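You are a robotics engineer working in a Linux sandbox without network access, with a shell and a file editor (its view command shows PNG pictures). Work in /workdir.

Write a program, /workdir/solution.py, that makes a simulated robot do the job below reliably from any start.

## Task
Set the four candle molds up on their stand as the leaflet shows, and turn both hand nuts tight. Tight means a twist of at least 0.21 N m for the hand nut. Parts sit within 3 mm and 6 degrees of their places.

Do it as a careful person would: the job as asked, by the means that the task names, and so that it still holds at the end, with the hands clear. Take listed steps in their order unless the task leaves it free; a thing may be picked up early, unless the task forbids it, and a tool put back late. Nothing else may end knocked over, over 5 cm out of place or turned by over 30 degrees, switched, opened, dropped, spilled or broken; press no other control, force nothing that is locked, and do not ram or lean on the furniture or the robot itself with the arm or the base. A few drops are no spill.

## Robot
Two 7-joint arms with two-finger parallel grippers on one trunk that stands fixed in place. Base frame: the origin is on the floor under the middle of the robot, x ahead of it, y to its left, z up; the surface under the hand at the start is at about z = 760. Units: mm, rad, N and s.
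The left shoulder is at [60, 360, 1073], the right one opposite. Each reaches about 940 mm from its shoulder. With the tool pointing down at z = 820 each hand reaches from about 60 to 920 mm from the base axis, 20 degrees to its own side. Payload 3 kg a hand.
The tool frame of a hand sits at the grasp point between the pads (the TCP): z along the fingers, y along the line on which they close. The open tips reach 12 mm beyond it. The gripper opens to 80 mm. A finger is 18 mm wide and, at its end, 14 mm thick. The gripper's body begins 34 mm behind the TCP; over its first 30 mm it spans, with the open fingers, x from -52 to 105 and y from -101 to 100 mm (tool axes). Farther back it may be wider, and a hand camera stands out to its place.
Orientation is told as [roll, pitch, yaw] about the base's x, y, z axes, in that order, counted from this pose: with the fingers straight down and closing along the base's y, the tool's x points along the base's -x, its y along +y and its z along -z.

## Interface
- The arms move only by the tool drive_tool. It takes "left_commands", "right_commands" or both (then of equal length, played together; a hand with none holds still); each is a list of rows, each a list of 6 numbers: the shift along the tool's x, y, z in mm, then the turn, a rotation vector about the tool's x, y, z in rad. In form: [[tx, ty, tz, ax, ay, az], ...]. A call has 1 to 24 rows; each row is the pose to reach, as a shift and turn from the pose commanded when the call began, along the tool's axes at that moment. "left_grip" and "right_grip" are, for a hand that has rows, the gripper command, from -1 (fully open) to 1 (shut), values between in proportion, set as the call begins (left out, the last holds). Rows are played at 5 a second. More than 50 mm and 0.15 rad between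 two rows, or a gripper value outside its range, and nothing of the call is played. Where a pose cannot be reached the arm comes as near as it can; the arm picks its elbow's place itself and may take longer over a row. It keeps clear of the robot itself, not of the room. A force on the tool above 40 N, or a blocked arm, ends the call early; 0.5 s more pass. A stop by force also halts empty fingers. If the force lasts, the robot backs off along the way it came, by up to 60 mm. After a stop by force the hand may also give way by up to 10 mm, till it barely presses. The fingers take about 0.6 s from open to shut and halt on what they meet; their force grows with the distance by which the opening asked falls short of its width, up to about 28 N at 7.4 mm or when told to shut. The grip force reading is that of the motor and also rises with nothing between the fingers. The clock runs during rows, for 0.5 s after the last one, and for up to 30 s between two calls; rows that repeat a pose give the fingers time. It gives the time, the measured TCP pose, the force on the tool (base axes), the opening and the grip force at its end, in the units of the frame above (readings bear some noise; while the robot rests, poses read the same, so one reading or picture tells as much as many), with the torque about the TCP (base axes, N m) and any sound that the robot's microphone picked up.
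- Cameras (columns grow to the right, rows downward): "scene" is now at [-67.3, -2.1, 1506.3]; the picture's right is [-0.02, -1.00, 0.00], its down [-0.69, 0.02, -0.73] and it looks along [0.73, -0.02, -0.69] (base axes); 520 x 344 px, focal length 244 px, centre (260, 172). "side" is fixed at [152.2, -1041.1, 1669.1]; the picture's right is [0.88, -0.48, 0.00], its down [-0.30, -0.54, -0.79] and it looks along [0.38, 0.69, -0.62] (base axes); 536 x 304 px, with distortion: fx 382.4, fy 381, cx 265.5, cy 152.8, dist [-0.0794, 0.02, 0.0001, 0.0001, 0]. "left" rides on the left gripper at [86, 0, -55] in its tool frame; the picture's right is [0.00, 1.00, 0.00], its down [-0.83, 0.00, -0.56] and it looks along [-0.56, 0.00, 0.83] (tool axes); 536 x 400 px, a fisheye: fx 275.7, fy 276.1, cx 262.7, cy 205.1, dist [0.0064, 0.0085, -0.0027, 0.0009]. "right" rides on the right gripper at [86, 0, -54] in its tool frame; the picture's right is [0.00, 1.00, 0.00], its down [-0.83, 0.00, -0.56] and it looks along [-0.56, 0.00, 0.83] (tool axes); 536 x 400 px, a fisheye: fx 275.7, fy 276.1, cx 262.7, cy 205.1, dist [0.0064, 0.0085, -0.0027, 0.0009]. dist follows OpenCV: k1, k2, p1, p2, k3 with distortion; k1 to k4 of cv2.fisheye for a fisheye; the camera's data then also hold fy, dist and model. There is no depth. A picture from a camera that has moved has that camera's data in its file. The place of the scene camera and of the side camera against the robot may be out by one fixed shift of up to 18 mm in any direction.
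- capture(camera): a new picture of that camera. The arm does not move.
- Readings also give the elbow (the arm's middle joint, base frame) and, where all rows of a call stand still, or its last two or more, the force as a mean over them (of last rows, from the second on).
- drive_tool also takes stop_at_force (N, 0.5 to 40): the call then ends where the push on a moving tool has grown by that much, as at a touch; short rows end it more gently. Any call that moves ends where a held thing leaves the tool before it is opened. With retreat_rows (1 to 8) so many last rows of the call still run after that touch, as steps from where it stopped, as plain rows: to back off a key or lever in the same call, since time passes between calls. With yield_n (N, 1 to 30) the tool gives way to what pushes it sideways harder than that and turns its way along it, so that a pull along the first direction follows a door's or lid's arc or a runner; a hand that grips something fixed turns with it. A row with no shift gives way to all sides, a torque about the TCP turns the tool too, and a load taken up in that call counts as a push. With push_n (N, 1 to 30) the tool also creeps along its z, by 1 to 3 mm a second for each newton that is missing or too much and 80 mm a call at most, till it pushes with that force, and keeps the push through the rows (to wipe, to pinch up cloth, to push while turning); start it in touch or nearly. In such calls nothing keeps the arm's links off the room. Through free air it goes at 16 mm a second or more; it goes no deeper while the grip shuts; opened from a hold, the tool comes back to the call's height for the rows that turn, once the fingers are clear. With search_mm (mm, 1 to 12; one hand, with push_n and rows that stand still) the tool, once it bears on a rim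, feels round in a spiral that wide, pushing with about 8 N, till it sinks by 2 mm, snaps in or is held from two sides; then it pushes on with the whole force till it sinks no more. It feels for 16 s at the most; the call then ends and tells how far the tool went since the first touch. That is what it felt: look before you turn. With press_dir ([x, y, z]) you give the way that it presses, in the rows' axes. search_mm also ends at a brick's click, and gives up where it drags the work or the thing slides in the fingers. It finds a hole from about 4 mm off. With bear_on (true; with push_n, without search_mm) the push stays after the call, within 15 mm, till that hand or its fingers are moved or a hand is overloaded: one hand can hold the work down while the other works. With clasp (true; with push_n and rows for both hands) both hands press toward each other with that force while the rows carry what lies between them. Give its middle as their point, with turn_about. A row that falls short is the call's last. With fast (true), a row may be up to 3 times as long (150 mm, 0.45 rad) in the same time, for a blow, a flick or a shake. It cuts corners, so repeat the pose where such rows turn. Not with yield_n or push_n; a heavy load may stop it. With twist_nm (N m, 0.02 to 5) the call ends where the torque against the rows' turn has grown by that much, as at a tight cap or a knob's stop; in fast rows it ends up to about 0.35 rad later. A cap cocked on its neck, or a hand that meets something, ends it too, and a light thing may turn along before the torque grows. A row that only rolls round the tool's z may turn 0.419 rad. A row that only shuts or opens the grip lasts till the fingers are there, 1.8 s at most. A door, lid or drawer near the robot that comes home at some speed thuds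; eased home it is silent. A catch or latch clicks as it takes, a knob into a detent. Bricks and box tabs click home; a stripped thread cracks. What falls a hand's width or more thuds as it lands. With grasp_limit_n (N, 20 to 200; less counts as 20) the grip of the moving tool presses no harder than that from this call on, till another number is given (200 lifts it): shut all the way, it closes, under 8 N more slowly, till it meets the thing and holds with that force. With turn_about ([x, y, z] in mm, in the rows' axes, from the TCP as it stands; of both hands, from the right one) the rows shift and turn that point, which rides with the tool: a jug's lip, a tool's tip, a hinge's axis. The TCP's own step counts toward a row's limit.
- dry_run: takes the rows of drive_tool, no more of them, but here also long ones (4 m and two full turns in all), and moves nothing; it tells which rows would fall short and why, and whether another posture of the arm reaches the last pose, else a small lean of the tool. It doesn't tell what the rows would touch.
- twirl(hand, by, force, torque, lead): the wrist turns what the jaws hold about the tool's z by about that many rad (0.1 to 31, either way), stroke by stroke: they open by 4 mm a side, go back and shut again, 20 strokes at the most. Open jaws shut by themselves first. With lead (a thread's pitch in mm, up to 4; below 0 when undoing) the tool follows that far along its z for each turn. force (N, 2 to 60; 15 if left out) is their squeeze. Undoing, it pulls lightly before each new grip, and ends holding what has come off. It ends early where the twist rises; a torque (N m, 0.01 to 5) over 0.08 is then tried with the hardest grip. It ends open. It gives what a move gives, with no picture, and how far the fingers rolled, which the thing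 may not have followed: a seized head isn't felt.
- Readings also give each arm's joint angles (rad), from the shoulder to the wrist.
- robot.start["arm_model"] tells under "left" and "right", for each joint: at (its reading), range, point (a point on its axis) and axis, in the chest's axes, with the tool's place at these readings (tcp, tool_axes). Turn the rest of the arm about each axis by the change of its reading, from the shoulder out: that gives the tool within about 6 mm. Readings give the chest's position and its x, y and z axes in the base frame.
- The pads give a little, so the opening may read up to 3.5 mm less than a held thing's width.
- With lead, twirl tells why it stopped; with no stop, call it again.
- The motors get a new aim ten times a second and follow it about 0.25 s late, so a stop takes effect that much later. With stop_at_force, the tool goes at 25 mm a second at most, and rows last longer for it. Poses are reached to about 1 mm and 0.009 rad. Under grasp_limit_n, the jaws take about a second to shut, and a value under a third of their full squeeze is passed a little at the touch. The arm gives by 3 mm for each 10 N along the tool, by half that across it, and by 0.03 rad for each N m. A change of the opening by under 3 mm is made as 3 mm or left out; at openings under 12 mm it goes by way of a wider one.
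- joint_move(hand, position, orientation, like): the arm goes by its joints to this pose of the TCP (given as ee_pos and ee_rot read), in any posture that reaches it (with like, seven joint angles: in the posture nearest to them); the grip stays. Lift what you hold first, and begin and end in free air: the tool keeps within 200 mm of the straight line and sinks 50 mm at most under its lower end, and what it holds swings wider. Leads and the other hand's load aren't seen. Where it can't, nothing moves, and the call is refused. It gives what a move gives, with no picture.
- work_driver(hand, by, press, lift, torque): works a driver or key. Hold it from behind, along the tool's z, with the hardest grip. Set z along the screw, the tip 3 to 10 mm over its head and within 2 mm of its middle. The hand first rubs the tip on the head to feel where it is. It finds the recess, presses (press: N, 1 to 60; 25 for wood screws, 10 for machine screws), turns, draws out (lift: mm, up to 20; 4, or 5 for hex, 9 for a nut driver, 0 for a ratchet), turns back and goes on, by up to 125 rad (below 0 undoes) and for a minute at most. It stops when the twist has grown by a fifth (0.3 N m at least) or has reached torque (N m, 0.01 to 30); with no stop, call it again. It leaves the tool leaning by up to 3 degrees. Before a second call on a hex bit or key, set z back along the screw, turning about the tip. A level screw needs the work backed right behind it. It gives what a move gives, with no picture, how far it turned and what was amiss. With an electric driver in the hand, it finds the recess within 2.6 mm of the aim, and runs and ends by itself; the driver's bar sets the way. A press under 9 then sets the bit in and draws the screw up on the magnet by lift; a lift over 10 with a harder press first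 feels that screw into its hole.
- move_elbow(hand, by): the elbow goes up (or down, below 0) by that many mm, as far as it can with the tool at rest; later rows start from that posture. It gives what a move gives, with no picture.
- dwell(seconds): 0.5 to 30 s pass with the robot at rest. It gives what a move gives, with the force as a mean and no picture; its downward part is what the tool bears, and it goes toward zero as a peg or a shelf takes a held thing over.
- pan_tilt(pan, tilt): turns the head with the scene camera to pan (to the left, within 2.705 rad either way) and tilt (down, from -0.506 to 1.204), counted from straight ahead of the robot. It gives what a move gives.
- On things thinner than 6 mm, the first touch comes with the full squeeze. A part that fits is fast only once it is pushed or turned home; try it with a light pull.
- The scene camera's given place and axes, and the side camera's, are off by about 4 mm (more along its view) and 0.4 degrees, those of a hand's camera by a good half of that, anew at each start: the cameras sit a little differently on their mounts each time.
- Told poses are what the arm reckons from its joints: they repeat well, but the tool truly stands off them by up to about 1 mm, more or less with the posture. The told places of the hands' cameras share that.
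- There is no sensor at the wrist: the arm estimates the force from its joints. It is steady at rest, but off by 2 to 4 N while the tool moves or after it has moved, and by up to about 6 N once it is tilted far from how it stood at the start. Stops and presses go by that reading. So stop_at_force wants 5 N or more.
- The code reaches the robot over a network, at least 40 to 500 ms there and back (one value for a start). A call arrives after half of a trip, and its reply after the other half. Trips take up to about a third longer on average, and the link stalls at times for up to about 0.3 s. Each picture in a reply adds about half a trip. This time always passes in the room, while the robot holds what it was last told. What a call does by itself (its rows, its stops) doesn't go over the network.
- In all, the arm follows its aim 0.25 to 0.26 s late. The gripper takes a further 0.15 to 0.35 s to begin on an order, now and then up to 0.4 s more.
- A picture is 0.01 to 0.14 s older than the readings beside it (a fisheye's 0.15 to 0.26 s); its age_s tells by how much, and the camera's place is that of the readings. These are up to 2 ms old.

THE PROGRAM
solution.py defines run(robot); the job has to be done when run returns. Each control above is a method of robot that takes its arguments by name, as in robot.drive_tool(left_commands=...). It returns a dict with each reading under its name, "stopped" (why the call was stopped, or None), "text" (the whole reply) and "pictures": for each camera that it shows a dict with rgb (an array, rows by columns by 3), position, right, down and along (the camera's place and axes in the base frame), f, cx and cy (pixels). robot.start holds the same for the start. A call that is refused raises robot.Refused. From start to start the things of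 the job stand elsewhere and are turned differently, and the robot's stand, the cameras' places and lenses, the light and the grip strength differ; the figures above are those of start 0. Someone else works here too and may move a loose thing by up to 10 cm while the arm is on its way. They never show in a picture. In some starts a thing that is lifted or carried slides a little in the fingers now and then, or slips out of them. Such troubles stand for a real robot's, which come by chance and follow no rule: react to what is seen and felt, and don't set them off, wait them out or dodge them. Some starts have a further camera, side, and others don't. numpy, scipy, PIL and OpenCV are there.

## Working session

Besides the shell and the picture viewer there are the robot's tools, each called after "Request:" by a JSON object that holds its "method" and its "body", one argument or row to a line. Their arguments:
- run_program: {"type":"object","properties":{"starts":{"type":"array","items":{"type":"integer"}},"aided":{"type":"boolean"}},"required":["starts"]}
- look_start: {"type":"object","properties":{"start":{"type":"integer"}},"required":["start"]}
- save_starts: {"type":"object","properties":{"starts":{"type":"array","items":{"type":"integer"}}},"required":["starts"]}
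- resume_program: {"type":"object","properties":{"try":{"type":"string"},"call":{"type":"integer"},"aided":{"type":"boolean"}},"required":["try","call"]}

Start 0 reads:
time: 0.0
left_ee_pos: [486.4, 201.5, 1039.6]
left_ee_rot: [0.0, 0.0, -0.002]
left_contact_force: [0.0, 0.0, 0.0]
left_torque: [0.0, 0.0, 0.0]
left_finger_gap: 80.1
left_gripper_force: 0.1
left_joint angles: [0.236, -0.241, 0.117, 2.421, 0.035, 0.962, 0.328]
left_elbow: [61.9, 350.1, 1399.1]
right_ee_pos: [624.3, -314.5, 1099.7]
right_ee_rot: [0.0, 0.0, -0.002]
right_contact_force: [0.0, 0.0, 0.0]
right_torque: [0.0, 0.0, 0.0]
right_finger_gap: 80.1
right_gripper_force: 0.0
right_joint angles: [0.089, 0.033, -0.007, 1.951, 0.0, 1.155, 0.082]
right_elbow: [153.1, -351.9, 1385.7]
chest position: [-0.1, -0.0, 1073.1]
chest axes: [[1.0, -0.0002, 0.0], [0.0002, 1.0, 0.0], [0.0, 0.0, 1.0]]
head pan, tilt: [-0.023, 0.756]
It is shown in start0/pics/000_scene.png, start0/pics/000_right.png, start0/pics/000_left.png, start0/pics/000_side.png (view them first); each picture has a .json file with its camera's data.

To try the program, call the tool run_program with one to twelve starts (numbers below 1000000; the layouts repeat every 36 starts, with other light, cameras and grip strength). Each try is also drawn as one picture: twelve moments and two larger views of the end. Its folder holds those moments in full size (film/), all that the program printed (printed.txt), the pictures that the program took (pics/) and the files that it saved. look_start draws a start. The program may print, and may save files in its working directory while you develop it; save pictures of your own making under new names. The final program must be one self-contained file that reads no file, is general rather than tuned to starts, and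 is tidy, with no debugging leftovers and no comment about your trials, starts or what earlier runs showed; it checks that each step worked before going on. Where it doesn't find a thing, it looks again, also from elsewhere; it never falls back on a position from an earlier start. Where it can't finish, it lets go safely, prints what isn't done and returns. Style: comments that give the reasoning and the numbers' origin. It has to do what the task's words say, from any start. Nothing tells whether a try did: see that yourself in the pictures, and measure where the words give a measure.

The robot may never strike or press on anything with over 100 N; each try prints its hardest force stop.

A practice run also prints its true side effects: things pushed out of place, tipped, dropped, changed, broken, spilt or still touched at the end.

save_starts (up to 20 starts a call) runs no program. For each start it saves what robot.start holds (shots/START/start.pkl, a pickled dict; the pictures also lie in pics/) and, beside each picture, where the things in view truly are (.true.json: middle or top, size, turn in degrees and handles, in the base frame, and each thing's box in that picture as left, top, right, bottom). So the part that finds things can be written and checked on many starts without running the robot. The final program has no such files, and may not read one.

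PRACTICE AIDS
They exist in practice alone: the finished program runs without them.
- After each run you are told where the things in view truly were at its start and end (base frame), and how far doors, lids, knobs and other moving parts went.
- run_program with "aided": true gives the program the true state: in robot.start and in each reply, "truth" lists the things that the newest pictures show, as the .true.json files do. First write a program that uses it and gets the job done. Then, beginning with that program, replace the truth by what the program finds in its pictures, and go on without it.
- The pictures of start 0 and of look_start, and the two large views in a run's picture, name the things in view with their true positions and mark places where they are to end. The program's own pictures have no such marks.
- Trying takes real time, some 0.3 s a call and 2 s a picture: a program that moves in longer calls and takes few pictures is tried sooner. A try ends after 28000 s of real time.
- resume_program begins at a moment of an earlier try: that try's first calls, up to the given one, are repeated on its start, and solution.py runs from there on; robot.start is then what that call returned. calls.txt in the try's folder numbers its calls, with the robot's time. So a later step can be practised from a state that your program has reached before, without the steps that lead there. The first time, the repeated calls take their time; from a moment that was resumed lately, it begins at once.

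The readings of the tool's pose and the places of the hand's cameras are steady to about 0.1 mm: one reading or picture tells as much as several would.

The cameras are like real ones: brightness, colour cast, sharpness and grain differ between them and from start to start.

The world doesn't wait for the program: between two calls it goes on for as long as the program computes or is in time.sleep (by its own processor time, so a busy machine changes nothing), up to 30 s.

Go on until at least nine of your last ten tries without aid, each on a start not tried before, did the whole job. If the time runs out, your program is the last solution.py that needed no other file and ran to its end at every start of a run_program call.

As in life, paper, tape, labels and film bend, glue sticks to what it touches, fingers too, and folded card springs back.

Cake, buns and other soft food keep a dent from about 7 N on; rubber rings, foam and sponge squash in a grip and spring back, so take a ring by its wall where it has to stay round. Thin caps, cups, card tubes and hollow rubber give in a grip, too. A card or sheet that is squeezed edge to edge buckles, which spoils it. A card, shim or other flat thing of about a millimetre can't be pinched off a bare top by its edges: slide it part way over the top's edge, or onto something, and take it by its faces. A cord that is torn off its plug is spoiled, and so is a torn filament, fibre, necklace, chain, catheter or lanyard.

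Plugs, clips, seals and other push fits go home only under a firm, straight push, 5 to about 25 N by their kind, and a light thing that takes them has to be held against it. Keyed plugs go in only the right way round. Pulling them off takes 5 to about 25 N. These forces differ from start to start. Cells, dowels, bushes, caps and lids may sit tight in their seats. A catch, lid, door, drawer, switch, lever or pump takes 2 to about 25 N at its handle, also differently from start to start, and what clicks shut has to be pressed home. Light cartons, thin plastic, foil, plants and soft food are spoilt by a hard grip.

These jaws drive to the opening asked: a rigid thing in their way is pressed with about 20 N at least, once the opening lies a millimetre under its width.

```bash
cd /workdir; ls -laR . | head -50; for f in start0/pics/*.json; do echo $f; cat $f; echo; done; nproc; free -g; python3 -c "import cv2, scipy, numpy; print(cv2.__version__, scipy.__version__, numpy.__version__)"
```

```text
.:
total 16
drwxr-xr-x  4 agent agent 4096 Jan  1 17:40 .
drwxr-xr-x 22 root  root  4096 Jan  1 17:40 ..
drwxr-xr-x  2 agent agent 4096 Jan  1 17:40 pics
drwxr-xr-x  3 agent agent 4096 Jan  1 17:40 start0

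./pics:
total 8
drwxr-xr-x 2 agent agent 4096 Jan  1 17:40 .
drwxr-xr-x 4 agent agent 4096 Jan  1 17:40 ..

./start0:
total 12
drwxr-xr-x 3 agent agent 4096 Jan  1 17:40 .
drwxr-xr-x 4 agent agent 4096 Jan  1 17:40 ..
drwxr-xr-x 2 agent agent 4096 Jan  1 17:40 pics

./start0/pics:
total 1256
drwxr-xr-x 2 agent agent   4096 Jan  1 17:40 .
drwxr-xr-x 3 agent agent   4096 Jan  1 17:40 ..
-rw-r--r-- 1 agent agent    270 Jan  1  1970 000_left.json
-rw-r--r-- 1 agent agent 285134 Jan  1  1970 000_left.png
-rw-r--r-- 1 agent agent    269 Jan  1  1970 000_right.json
-rw-r--r-- 1 agent agent 353028 Jan  1  1970 000_right.png
-rw-r--r-- 1 agent agent    195 Jan  1  1970 000_scene.json
-rw-r--r-- 1 agent agent 313760 Jan  1  1970 000_scene.png
-rw-r--r-- 1 agent agent    272 Jan  1  1970 000_side.json
-rw-r--r-- 1 agent agent 301841 Jan  1  1970 000_side.png
start0/pics/000_left.json
{"position": [400.8, 201.9, 1094.7], "right": [0.001, 1.0, -0.0005], "down": [0.8284, -0.0005, 0.5602], "along": [0.5602, -0.0009, -0.8284], "f": 275.7, "cx": 262.7, "cy": 205.1, "fy": 276.1, "dist": [0.0064, 0.0085, -0.0027, 0.0009], "model": "fisheye", "age_s": 0.218}
start0/pics/000_right.json
{"position": [538.6, -313.4, 1155.0], "right": [0.0006, 1.0, -0.0011], "down": [0.8274, 0.0001, 0.5616], "along": [0.5616, -0.0013, -0.8274], "f": 275.7, "cx": 262.7, "cy": 205.1, "fy": 276.1, "dist": [0.0064, 0.0085, -0.0027, 0.0009], "model": "fisheye", "age_s": 0.2}
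start0/pics/000_scene.json
{"position": [-67.3, -2.1, 1506.3], "right": [-0.0229, -0.9997, 0.0], "down": [-0.685, 0.0157, -0.7283], "along": [0.7282, -0.0167, -0.6852], "f": 244.3, "cx": 260.0, "cy": 172.0, "age_s": 0.049}
start0/pics/000_side.json
{"position": [152.2, -1041.1, 1669.1], "right": [0.878, -0.4787, 0.0], "down": [-0.2959, -0.5428, -0.786], "along": [0.3762, 0.6901, -0.6183], "f": 382.4, "cx": 265.5, "cy": 152.8, "fy": 381.0, "dist": [-0.0794, 0.02, 0.0001, 0.0001, 0], "model": "radial", "age_s": 0.037}
2
               total        used        free      shared  buff/cache   available
Mem:               3           0           3           0           0           3
Swap:              0           0           0
4.12.0 1.16.1 2.3.5
```

View /workdir/start0/pics/000_scene.png

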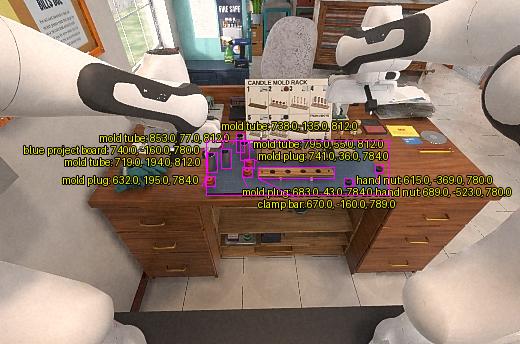

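View /workdir/start0/pics/000_right.png

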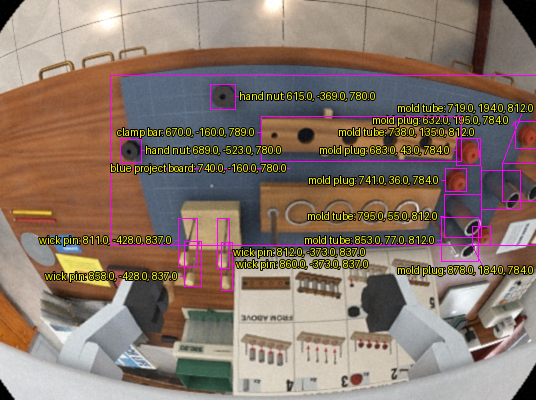

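View /workdir/start0/pics/000_left.png

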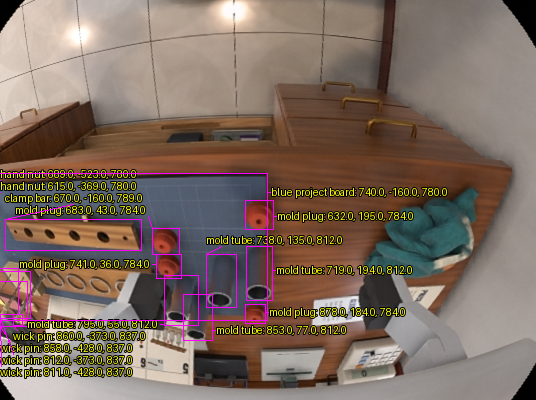

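View /workdir/start0/pics/000_side.png

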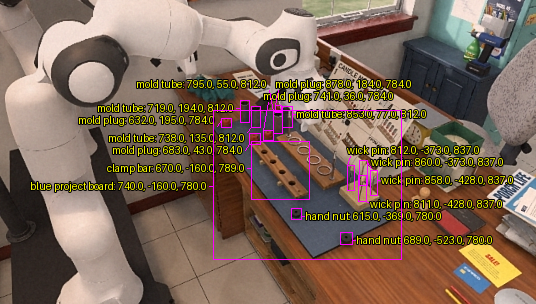

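Request:
{"method": "save_starts", "body": {
  "starts": [0,1,2,3,4,5,6,7,8,9,10,11,12,13,14,15,16,17,18,19]
}}

```text
shots/0: start.pkl, pics/000_scene.true.json, pics/000_right.true.json, pics/000_left.true.json, pics/000_side.true.json
shots/1: start.pkl, pics/000_scene.true.json, pics/000_right.true.json, pics/000_left.true.json, pics/000_side.true.json
shots/2: start.pkl, pics/000_scene.true.json, pics/000_right.true.json, pics/000_left.true.json, pics/000_side.true.json
shots/3: start.pkl, pics/000_scene.true.json, pics/000_right.true.json, pics/000_left.true.json, pics/000_side.true.json
shots/4: start.pkl, pics/000_scene.true.json, pics/000_right.true.json, pics/000_left.true.json, pics/000_side.true.json
shots/5: start.pkl, pics/000_scene.true.json, pics/000_right.true.json, pics/000_left.true.json, pics/000_side.true.json
shots/6: start.pkl, pics/000_scene.true.json, pics/000_right.true.json, pics/000_left.true.json, pics/000_side.true.json
shots/7: start.pkl, pics/000_scene.true.json, pics/000_right.true.json, pics/000_left.true.json, pics/000_side.true.json
shots/8: start.pkl, pics/000_scene.true.json, pics/000_right.true.json, pics/000_left.true.json, pics/000_side.true.json
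shots/9: start.pkl, pics/000_scene.true.json, pics/000_right.true.json, pics/000_left.true.json, pics/000_side.true.json
shots/10: start.pkl, pics/000_scene.true.json, pics/000_right.true.json, pics/000_left.true.json, pics/000_side.true.json
shots/11: start.pkl, pics/000_scene.true.json, pics/000_right.true.json, pics/000_left.true.json, pics/000_side.true.json
shots/12: start.pkl, pics/000_scene.true.json, pics/000_right.true.json, pics/000_left.true.json, pics/000_side.true.json
shots/13: start.pkl, pics/000_scene.true.json, pics/000_right.true.json, pics/000_left.true.json, pics/000_side.true.json
shots/14: start.pkl, pics/000_scene.true.json, pics/000_right.true.json, pics/000_left.true.json, pics/000_side.true.json
shots/15: start.pkl, pics/000_scene.true.json, pics/000_right.true.json, pics/000_left.true.json, pics/000_side.true.json
shots/16: start.pkl, pics/000_scene.true.json, pics/000_right.true.json, pics/000_left.true.json, pics/000_side.true.json
shots/17: start.pkl, pics/000_scene.true.json, pics/000_right.true.json, pics/000_left.true.json, pics/000_side.true.json
shots/18: start.pkl, pics/000_scene.true.json, pics/000_right.true.json, pics/000_left.true.json, pics/000_side.true.json
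shots/19: start.pkl, pics/000_scene.true.json, pics/000_right.true.json, pics/000_left.true.json, pics/000_side.true.json
```

Request:
{"method": "save_starts", "body": {
  "starts": [20,21,22,23,24,25,26,27,28,29,30,31,32,33,34,35]
}}

```text
shots/20: start.pkl, pics/000_scene.true.json, pics/000_right.true.json, pics/000_left.true.json, pics/000_side.true.json
shots/21: start.pkl, pics/000_scene.true.json, pics/000_right.true.json, pics/000_left.true.json, pics/000_side.true.json
shots/22: start.pkl, pics/000_scene.true.json, pics/000_right.true.json, pics/000_left.true.json, pics/000_side.true.json
shots/23: start.pkl, pics/000_scene.true.json, pics/000_right.true.json, pics/000_left.true.json, pics/000_side.true.json
shots/24: start.pkl, pics/000_scene.true.json, pics/000_right.true.json, pics/000_left.true.json, pics/000_side.true.json
shots/25: start.pkl, pics/000_scene.true.json, pics/000_right.true.json, pics/000_left.true.json, pics/000_side.true.json
shots/26: start.pkl, pics/000_scene.true.json, pics/000_right.true.json, pics/000_left.true.json, pics/000_side.true.json
shots/27: start.pkl, pics/000_scene.true.json, pics/000_right.true.json, pics/000_left.true.json, pics/000_side.true.json
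shots/28: start.pkl, pics/000_scene.true.json, pics/000_right.true.json, pics/000_left.true.json, pics/000_side.true.json
shots/29: start.pkl, pics/000_scene.true.json, pics/000_right.true.json, pics/000_left.true.json, pics/000_side.true.json
shots/30: start.pkl, pics/000_scene.true.json, pics/000_right.true.json, pics/000_left.true.json, pics/000_side.true.json
shots/31: start.pkl, pics/000_scene.true.json, pics/000_right.true.json, pics/000_left.true.json, pics/000_side.true.json
shots/32: start.pkl, pics/000_scene.true.json, pics/000_right.true.json, pics/000_left.true.json, pics/000_side.true.json
shots/33: start.pkl, pics/000_scene.true.json, pics/000_right.true.json, pics/000_left.true.json, pics/000_side.true.json
shots/34: start.pkl, pics/000_scene.true.json, pics/000_right.true.json, pics/000_left.true.json, pics/000_side.true.json
shots/35: start.pkl, pics/000_scene.true.json, pics/000_right.true.json, pics/000_left.true.json, pics/000_side.true.json
```

```bash
cd /workdir; ls -R shots/0; cat shots/0/pics/000_right.true.json; python3 -c "
import pickle
s=pickle.load(open('shots/0/start.pkl','rb'))
for k,v in s.items():
    if k=='pictures':
        for c,p in v.items(): print(c,{a:(b if a!='rgb' else b.shape) for a,b in p.items()})
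    else: print(k,':',v)
"
```

```text
shots/0:
pics
start.pkl

shots/0/pics:
000_left.json
000_left.png
000_left.true.json
000_right.json
000_right.png
000_right.true.json
000_scene.json
000_scene.png
000_scene.true.json
000_side.json
000_side.png
000_side.true.json
{"time_s": 0.0, "things": [{"name": "mold plug", "centre": [741.0, 36.0, 784.0], "size": [40.0, 40.0, 25.0], "yaw": -178.0, "tilt": 0, "foot_top_z": [772.0, 797.0], "box": [445, 168, 466, 191]}, {"name": "wick pin", "centre": [860.0, -373.0, 837.0], "size": [13.0, 13.0, 122.0], "yaw": -90.0, "tilt": 2, "foot_top_z": [776.0, 898.0], "box": [221, 242, 232, 290]}, {"name": "mold tube", "centre": [853.0, 77.0, 812.0], "size": [37.0, 36.0, 80.0], "yaw": 93.0, "tilt": 0, "foot_top_z": [772.0, 852.0], "box": [441, 217, 478, 261]}, {"name": "mold plug", "centre": [878.0, 184.0, 784.0], "size": [40.0, 40.0, 25.0], "yaw": 102.0, "tilt": 0, "foot_top_z": [772.0, 797.0], "box": [472, 226, 490, 245]}, {"name": "wick pin", "centre": [858.0, -428.0, 837.0], "size": [13.0, 13.0, 122.0], "yaw": -90.0, "tilt": 2, "foot_top_z": [776.0, 898.0], "box": [184, 241, 201, 286]}, {"name": "mold tube", "centre": [738.0, 135.0, 812.0], "size": [37.0, 36.0, 80.0], "yaw": -97.0, "tilt": 0, "foot_top_z": [772.0, 852.0], "box": [481, 170, 520, 209]}, {"name": "mold plug", "centre": [683.0, 43.0, 784.0], "size": [40.0, 40.0, 25.0], "yaw": -7.0, "tilt": 0, "foot_top_z": [772.0, 797.0], "box": [456, 138, 480, 165]}, {"name": "wick pin", "centre": [812.0, -373.0, 837.0], "size": [13.0, 13.0, 122.0], "yaw": -90.0, "tilt": 2, "foot_top_z": [776.0, 898.0], "box": [217, 218, 229, 268]}, {"name": "mold tube", "centre": [795.0, 55.0, 812.0], "size": [37.0, 36.0, 80.0], "yaw": -90.0, "tilt": 0, "foot_top_z": [772.0, 852.0], "box": [444, 194, 481, 237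]}, {"name": "mold plug", "centre": [632.0, 195.0, 784.0], "size": [40.0, 40.0, 25.0], "yaw": 77.0, "tilt": 0, "foot_top_z": [772.0, 797.0], "box": [515, 121, 537, 148]}, {"name": "wick pin", "centre": [811.0, -428.0, 837.0], "size": [13.0, 13.0, 122.0], "yaw": -90.0, "tilt": 2, "foot_top_z": [776.0, 898.0], "box": [178, 218, 197, 266]}, {"name": "mold tube", "centre": [719.0, 194.0, 812.0], "size": [37.0, 36.0, 80.0], "yaw": 86.0, "tilt": 0, "foot_top_z": [772.0, 852.0], "box": [502, 163, 540, 201]}, {"name": "clamp bar", "centre": [670.0, -160.0, 789.0], "size": [316.0, 48.0, 10.0], "yaw": -90.0, "tilt": 0, "foot_top_z": [784.0, 794.0], "box": [261, 116, 461, 161]}, {"name": "hand nut", "centre": [615.0, -369.0, 780.0], "size": [32.0, 32.0, 17.0], "yaw": -125.0, "tilt": 0, "foot_top_z": [772.0, 789.0], "box": [210, 84, 235, 109]}, {"name": "hand nut", "centre": [689.0, -523.0, 780.0], "size": [32.0, 32.0, 17.0], "yaw": 98.0, "tilt": 0, "foot_top_z": [772.0, 789.0], "box": [120, 139, 141, 162]}, {"name": "blue project board", "centre": [740.0, -160.0, 780.0], "size": [730.0, 330.0, 40.0], "yaw": -90.0, "tilt": 0, "foot_top_z": [760.0, 800.0], "box": [110, 75, 542, 245]}]}stopped : None
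text : time: 0.0
left_ee_pos: [486.4, 201.5, 1039.6]
left_ee_rot: [0.0, 0.0, -0.002]
left_contact_force: [0.0, 0.0, 0.0]
left_torque: [0.0, 0.0, 0.0]
left_finger_gap: 80.1
left_gripper_force: 0.1
left_joint angles: [0.236, -0.241, 0.117, 2.421, 0.035, 0.962, 0.328]
left_elbow: [61.9, 350.1, 1399.1]
right_ee_pos: [624.3, -314.5, 1099.7]
right_ee_rot: [0.0, 0.0, -0.002]
right_contact_force: [0.0, 0.0, 0.0]
right_torque: [0.0, 0.0, 0.0]
right_finger_gap: 80.1
right_gripper_force: 0.0
right_joint angles: [0.089, 0.033, -0.007, 1.951, 0.0, 1.155, 0.082]
right_elbow: [153.1, -351.9, 1385.7]
chest position: [-0.1, -0.0, 1073.1]
chest axes: [[1.0, -0.0002, 0.0], [0.0002, 1.0, 0.0], [0.0, 0.0, 1.0]]
head pan, tilt: [-0.023, 0.756]
time : 0.0
left_ee_pos : [486.4, 201.5, 1039.6]
left_ee_rot : [0.0, 0.0, -0.002]
left_contact_force : [0.0, 0.0, 0.0]
left_torque : [0.0, 0.0, 0.0]
left_finger_gap : 80.1
left_gripper_force : 0.1
left_joint angles : [0.236, -0.241, 0.117, 2.421, 0.035, 0.962, 0.328]
left_elbow : [61.9, 350.1, 1399.1]
right_ee_pos : [624.3, -314.5, 1099.7]
right_ee_rot : [0.0, 0.0, -0.002]
right_contact_force : [0.0, 0.0, 0.0]
right_torque : [0.0, 0.0, 0.0]
right_finger_gap : 80.1
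right_gripper_force : 0.0
right_joint angles : [0.089, 0.033, -0.007, 1.951, 0.0, 1.155, 0.082]
right_elbow : [153.1, -351.9, 1385.7]
chest position : [-0.1, -0.0, 1073.1]
chest axes : [[1.0, -0.0002, 0.0], [0.0002, 1.0, 0.0], [0.0, 0.0, 1.0]]
head pan, tilt : [-0.023, 0.756]
scene {'position': array([ -67.3,   -2.1, 1506.3]), 'right': array([-0.0229, -0.9997,  0.    ]), 'down': array([-0.685 ,  0.0157, -0.7283]), 'along': array([ 0.7282, -0.0167, -0.6852]), 'f': 244.3, 'cx': 260.0, 'cy': 172.0, 'age_s': 0.049, 'rgb': (344, 520, 3)}
right {'position': array([ 538.6, -313.4, 1155. ]), 'right': array([ 6.0e-04,  1.0e+00, -1.1e-03]), 'down': array([8.274e-01, 1.000e-04, 5.616e-01]), 'along': array([ 0.5616, -0.0013, -0.8274]), 'f': 275.7, 'cx': 262.7, 'cy': 205.1, 'fy': 276.1, 'dist': array([ 0.0064,  0.0085, -0.0027,  0.0009]), 'model': 'fisheye', 'age_s': 0.2, 'rgb': (400, 536, 3)}
left {'position': array([ 400.8,  201.9, 1094.7]), 'right': array([ 1.e-03,  1.e+00, -5.e-04]), 'down': array([ 8.284e-01, -5.000e-04,  5.602e-01]), 'along': array([ 0.5602, -0.0009, -0.8284]), 'f': 275.7, 'cx': 262.7, 'cy': 205.1, 'fy': 276.1, 'dist': array([ 0.0064,  0.0085, -0.0027,  0.0009]), 'model': 'fisheye', 'age_s': 0.218, 'rgb': (400, 536, 3)}
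side {'position': array([  152.2, -1041.1,  1669.1]), 'right': array([ 0.878 , -0.4787,  0.    ]), 'down': array([-0.2959, -0.5428, -0.786 ]), 'along': array([ 0.3762,  0.6901, -0.6183]), 'f': 382.4, 'cx': 265.5, 'cy': 152.8, 'fy': 381.0, 'dist': array([-0.0794,  0.02  ,  0.0001,  0.0001,  0.    ]), 'model': 'radial', 'age_s': 0.037, 'rgb': (304, 536, 3)}
arm_model : {'left': {'at': [0.2351, -0.24103, 0.11729, 2.42112, 0.03403, 0.96098, 0.3283], 'range': [[-2.86234, 2.86234], [-1.72788, 1.72788], [-2.86234, 2.86234], [0.10472, 3.03687], [-2.86234, 2.86234], [-0.57596, 3.12414], [-3.64774, 2.07694]], 'point': [[60.0, 360.0, 0.0], [60.0, 360.0, 0.0], [-13.3, 377.6, 306.9], [61.8, 349.6, 326.4], [403.3, 229.9, 173.8], [403.3, 229.9, 173.8], [486.5, 201.4, 66.7]], 'axis': [[0.0, 0.0, -1.0], [0.233, 0.9725, 0.0], [0.2321, -0.0556, -0.9711], [0.3419, 0.9393, 0.0279], [-0.7752, 0.2651, 0.5734], [0.3236, 0.9462, 0.0], [0.0008, -0.0003, 1.0]], 'slides': [False, False, False, False, False, False, False], 'tcp': [486.4, 201.5, -33.3], 'tool_axes': [[-1.0, 0.0012, 0.0008], [0.0012, 1.0, 0.0003], [-0.0008, 0.0003, -1.0]]}, 'right': {'at': [0.08849, 0.03403, -0.00785, 1.95163, 0.0, 1.15576, 0.08151], 'range': [[-2.86234, 2.86234], [-1.72788, 1.72788], [-2.86234, 2.86234], [0.10472, 3.03687], [-2.86234, 2.86234], [-0.57596, 3.12414], [-3.64774, 2.07694]], 'point': [[60.0, -360.0, 0.0], [60.0, -360.0, 0.0], [70.7, -359.1, 315.8], [152.9, -352.4, 313.0], [536.3, -321.5, 233.7], [536.3, -321.5, 233.7], [624.1, -314.4, 126.8]], 'axis': [[0.0, 0.0, 1.0], [-0.0883, 0.9961, 0.0], [0.0339, 0.003, 0.9994], [-0.0805, 0.9968, -0.0003], [0.9122, 0.0736, -0.4031], [-0.0805, 0.9968, -0.0003], [0.0002, -0.0003, -1.0]], 'slides': [False, False, False, False, False, False, False], 'tcp': [624.1, -314.4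, 26.8], 'tool_axes': [[-1.0, 0.0009, -0.0002], [0.0009, 1.0, -0.0003], [0.0002, -0.0003, -1.0]]}}
```

```bash
cd /workdir; mkdir -p v; python3 -c "
from PIL import Image
for c in ['scene','right','left','side']:
    im=Image.open(f'shots/0/pics/000_{c}.png')
    if c in('right','left'): im=im.rotate(180)
    im.resize((im.width*3,im.height*3),Image.LANCZOS).save(f'v/s0_{c}.png')
"
```

```text
(no output)
```

View /workdir/v/s0_right.png

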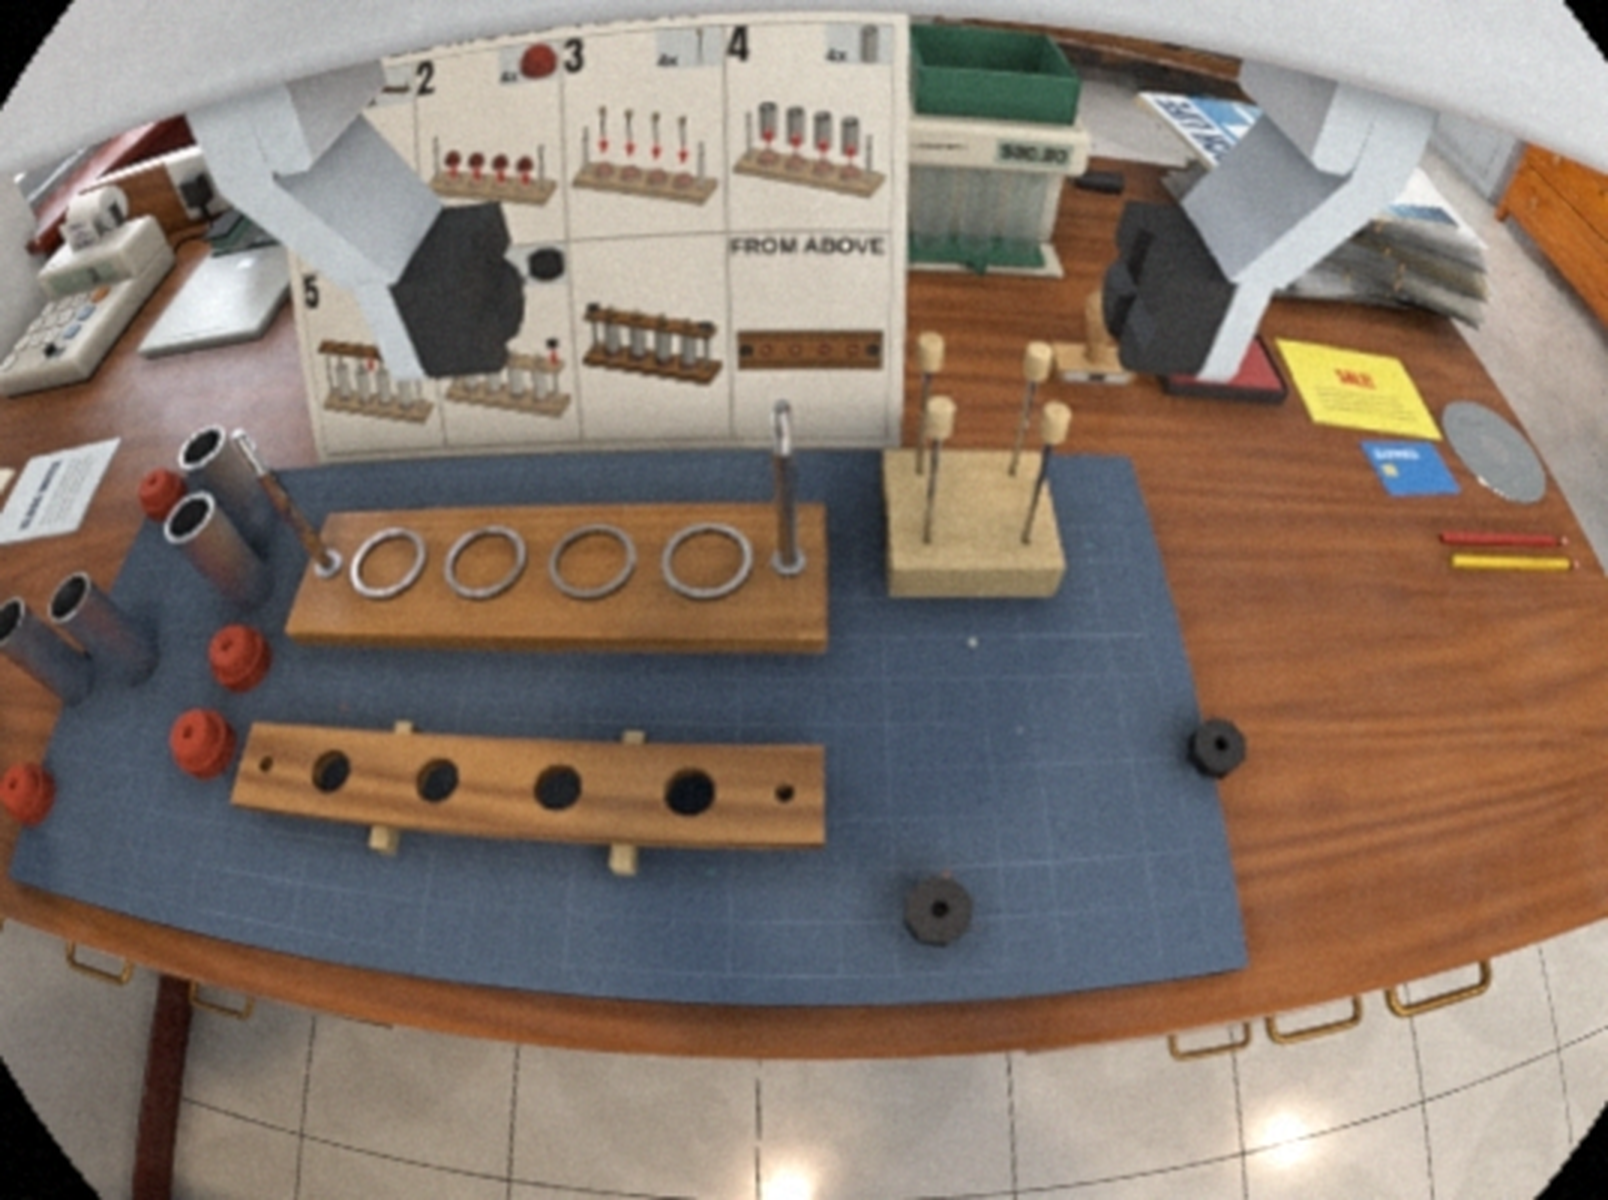

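View /workdir/v/s0_scene.png

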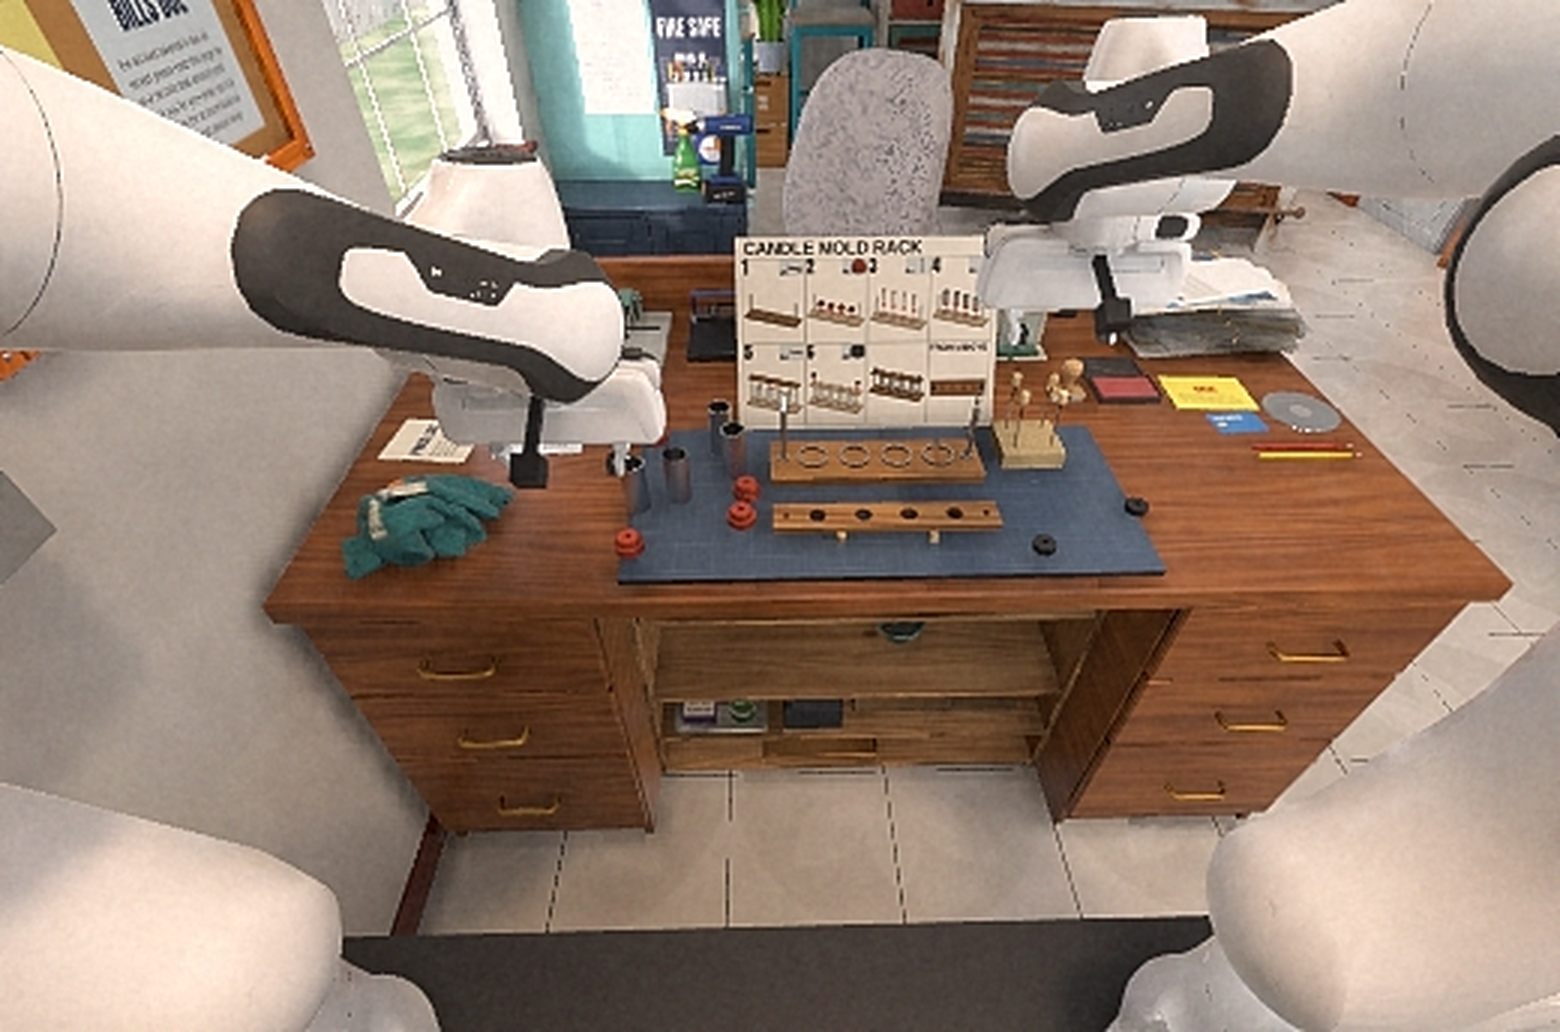

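```bash
cd /workdir; cat > lay.py <<'E'
import json,glob,pickle,sys
def truth(s):
    T={}
    for f in glob.glob(f'shots/{s}/pics/*.true.json'):
        for t in json.load(open(f))['things']:
            T[(t['name'],tuple(t['centre']))]=t
    return list(T.values())
if __name__=='__main__':
  for s in range(36):
    T=truth(s)
    st=pickle.load(open(f'shots/{s}/start.pkl','rb'))
    print(s,list(st['pictures']),'L',st['left_ee_pos'],'R',st['right_ee_pos'],[ (k,v) for k,v in st.items() if k.startswith('chest p')])
    names=sorted(set(t['name'] for t in T))
    for n in names:
        L=[t for t in T if t['name']==n]
        print('   ',n,L[0]['size'],[(*map(int,t['centre']),int(t['yaw'])) if n in('clamp bar','blue project board') else tuple(map(int,t['centre'][:2])) for t in L])
E
python3 lay.py | head -90
```

```text
0 ['scene', 'right', 'left', 'side'] L [486.4, 201.5, 1039.6] R [624.3, -314.5, 1099.7] [('chest position', [-0.1, -0.0, 1073.1])]
    blue project board [730.0, 330.0, 40.0] [(740, -160, 780, -90)]
    clamp bar [316.0, 48.0, 10.0] [(670, -160, 789, -90)]
    hand nut [32.0, 32.0, 17.0] [(615, -369), (689, -523)]
    mold plug [40.0, 40.0, 25.0] [(741, 36), (878, 184), (683, 43), (632, 195)]
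    mold tube [37.0, 36.0, 80.0] [(853, 77), (738, 135), (795, 55), (719, 194)]
    wick pin [13.0, 13.0, 122.0] [(860, -373), (858, -428), (812, -373), (811, -428)]
1 ['scene', 'right', 'left', 'side'] L [563.5, 212.7, 1076.0] R [603.3, -231.5, 1095.3] [('chest position', [-0.0, 0.1, 1072.9])]
    blue project board [730.0, 330.0, 40.0] [(740, -160, 780, -90)]
    clamp bar [316.0, 48.0, 10.0] [(670, -160, 789, -90)]
    hand nut [32.0, 32.0, 17.0] [(649, -369), (712, -503)]
    mold plug [40.0, 40.0, 25.0] [(720, 55), (720, 130), (578, -40), (601, 63)]
    mold tube [37.0, 36.0, 80.0] [(872, 183), (788, 45), (806, 119), (763, 197)]
    wick pin [13.0, 13.0, 122.0] [(860, -373), (858, -428), (812, -373), (811, -428)]
2 ['scene', 'right', 'left', 'side'] L [578.1, 258.4, 1117.3] R [517.0, -169.8, 1100.3] [('chest position', [0.1, 0.0, 1073.1])]
    blue project board [730.0, 330.0, 40.0] [(740, -160, 780, -90)]
    clamp bar [316.0, 48.0, 10.0] [(670, -160, 789, -90)]
    hand nut [32.0, 32.0, 17.0] [(665, -376), (692, -508)]
    mold plug [40.0, 40.0, 25.0] [(720, 55), (869, 194), (687, 200), (581, -43)]
    mold tube [37.0, 36.0, 80.0] [(740, 133), (865, 130), (814, 54), (801, 182)]
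    wick pin [13.0, 13.0, 122.0] [(860, -373), (858, -428), (812, -373), (811, -428)]
3 ['scene', 'right', 'left', 'side'] L [559.8, 217.9, 1034.5] R [590.4, -209.3, 1080.9] [('chest position', [0.1, -0.0, 1073.1])]
    blue project board [730.0, 330.0, 40.0] [(740, -160, 780, -90)]
    clamp bar [316.0, 48.0, 10.0] [(670, -160, 789, -90)]
    hand nut [32.0, 32.0, 17.0] [(630, -375), (700, -445)]
    mold plug [40.0, 40.0, 25.0] [(720, 55), (720, 130), (666, 214), (564, 114)]
    mold tube [37.0, 36.0, 80.0] [(871, 39), (859, 184), (777, 55), (779, 167)]
    wick pin [13.0, 13.0, 122.0] [(860, -373), (858, -428), (812, -373), (811, -428)]
4 ['scene', 'right', 'left', 'side'] L [573.5, 259.4, 1066.2] R [369.2, -643.3, 1022.7] [('chest position', [-0.1, -0.2, 1073.0])]
    clamp bar [316.0, 48.0, 10.0] [(670, -160, 789, -90)]
    hand nut [32.0, 32.0, 17.0] [(631, -391), (712, -502)]
    mold plug [40.0, 40.0, 25.0] [(750, 66), (785, 197), (565, -83), (628, 170)]
    mold tube [37.0, 36.0, 80.0] [(817, 61), (859, 199), (707, 194), (877, 40)]Traceback (most recent call last):
  File "/workdir/lay.py", line 16, in <module>
    print('   ',n,L[0]['size'],[(*map(int,t['centre']),int(t['yaw'])) if n in('clamp bar','blue project board') else tuple(map(int,t['centre'][:2])) for t in L])
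                  ~~~~^^^^^^^^
KeyError: 'size'
```

```bash
cd /workdir; python3 -c "
from PIL import Image
W=Image.new('RGB',(520*3,344*4))
for i in range(12):
    W.paste(Image.open(f'shots/{i}/pics/000_scene.png'),(i%3*520,i//3*344))
W.save('v/m.png')
"
```

```text
(no output)
```

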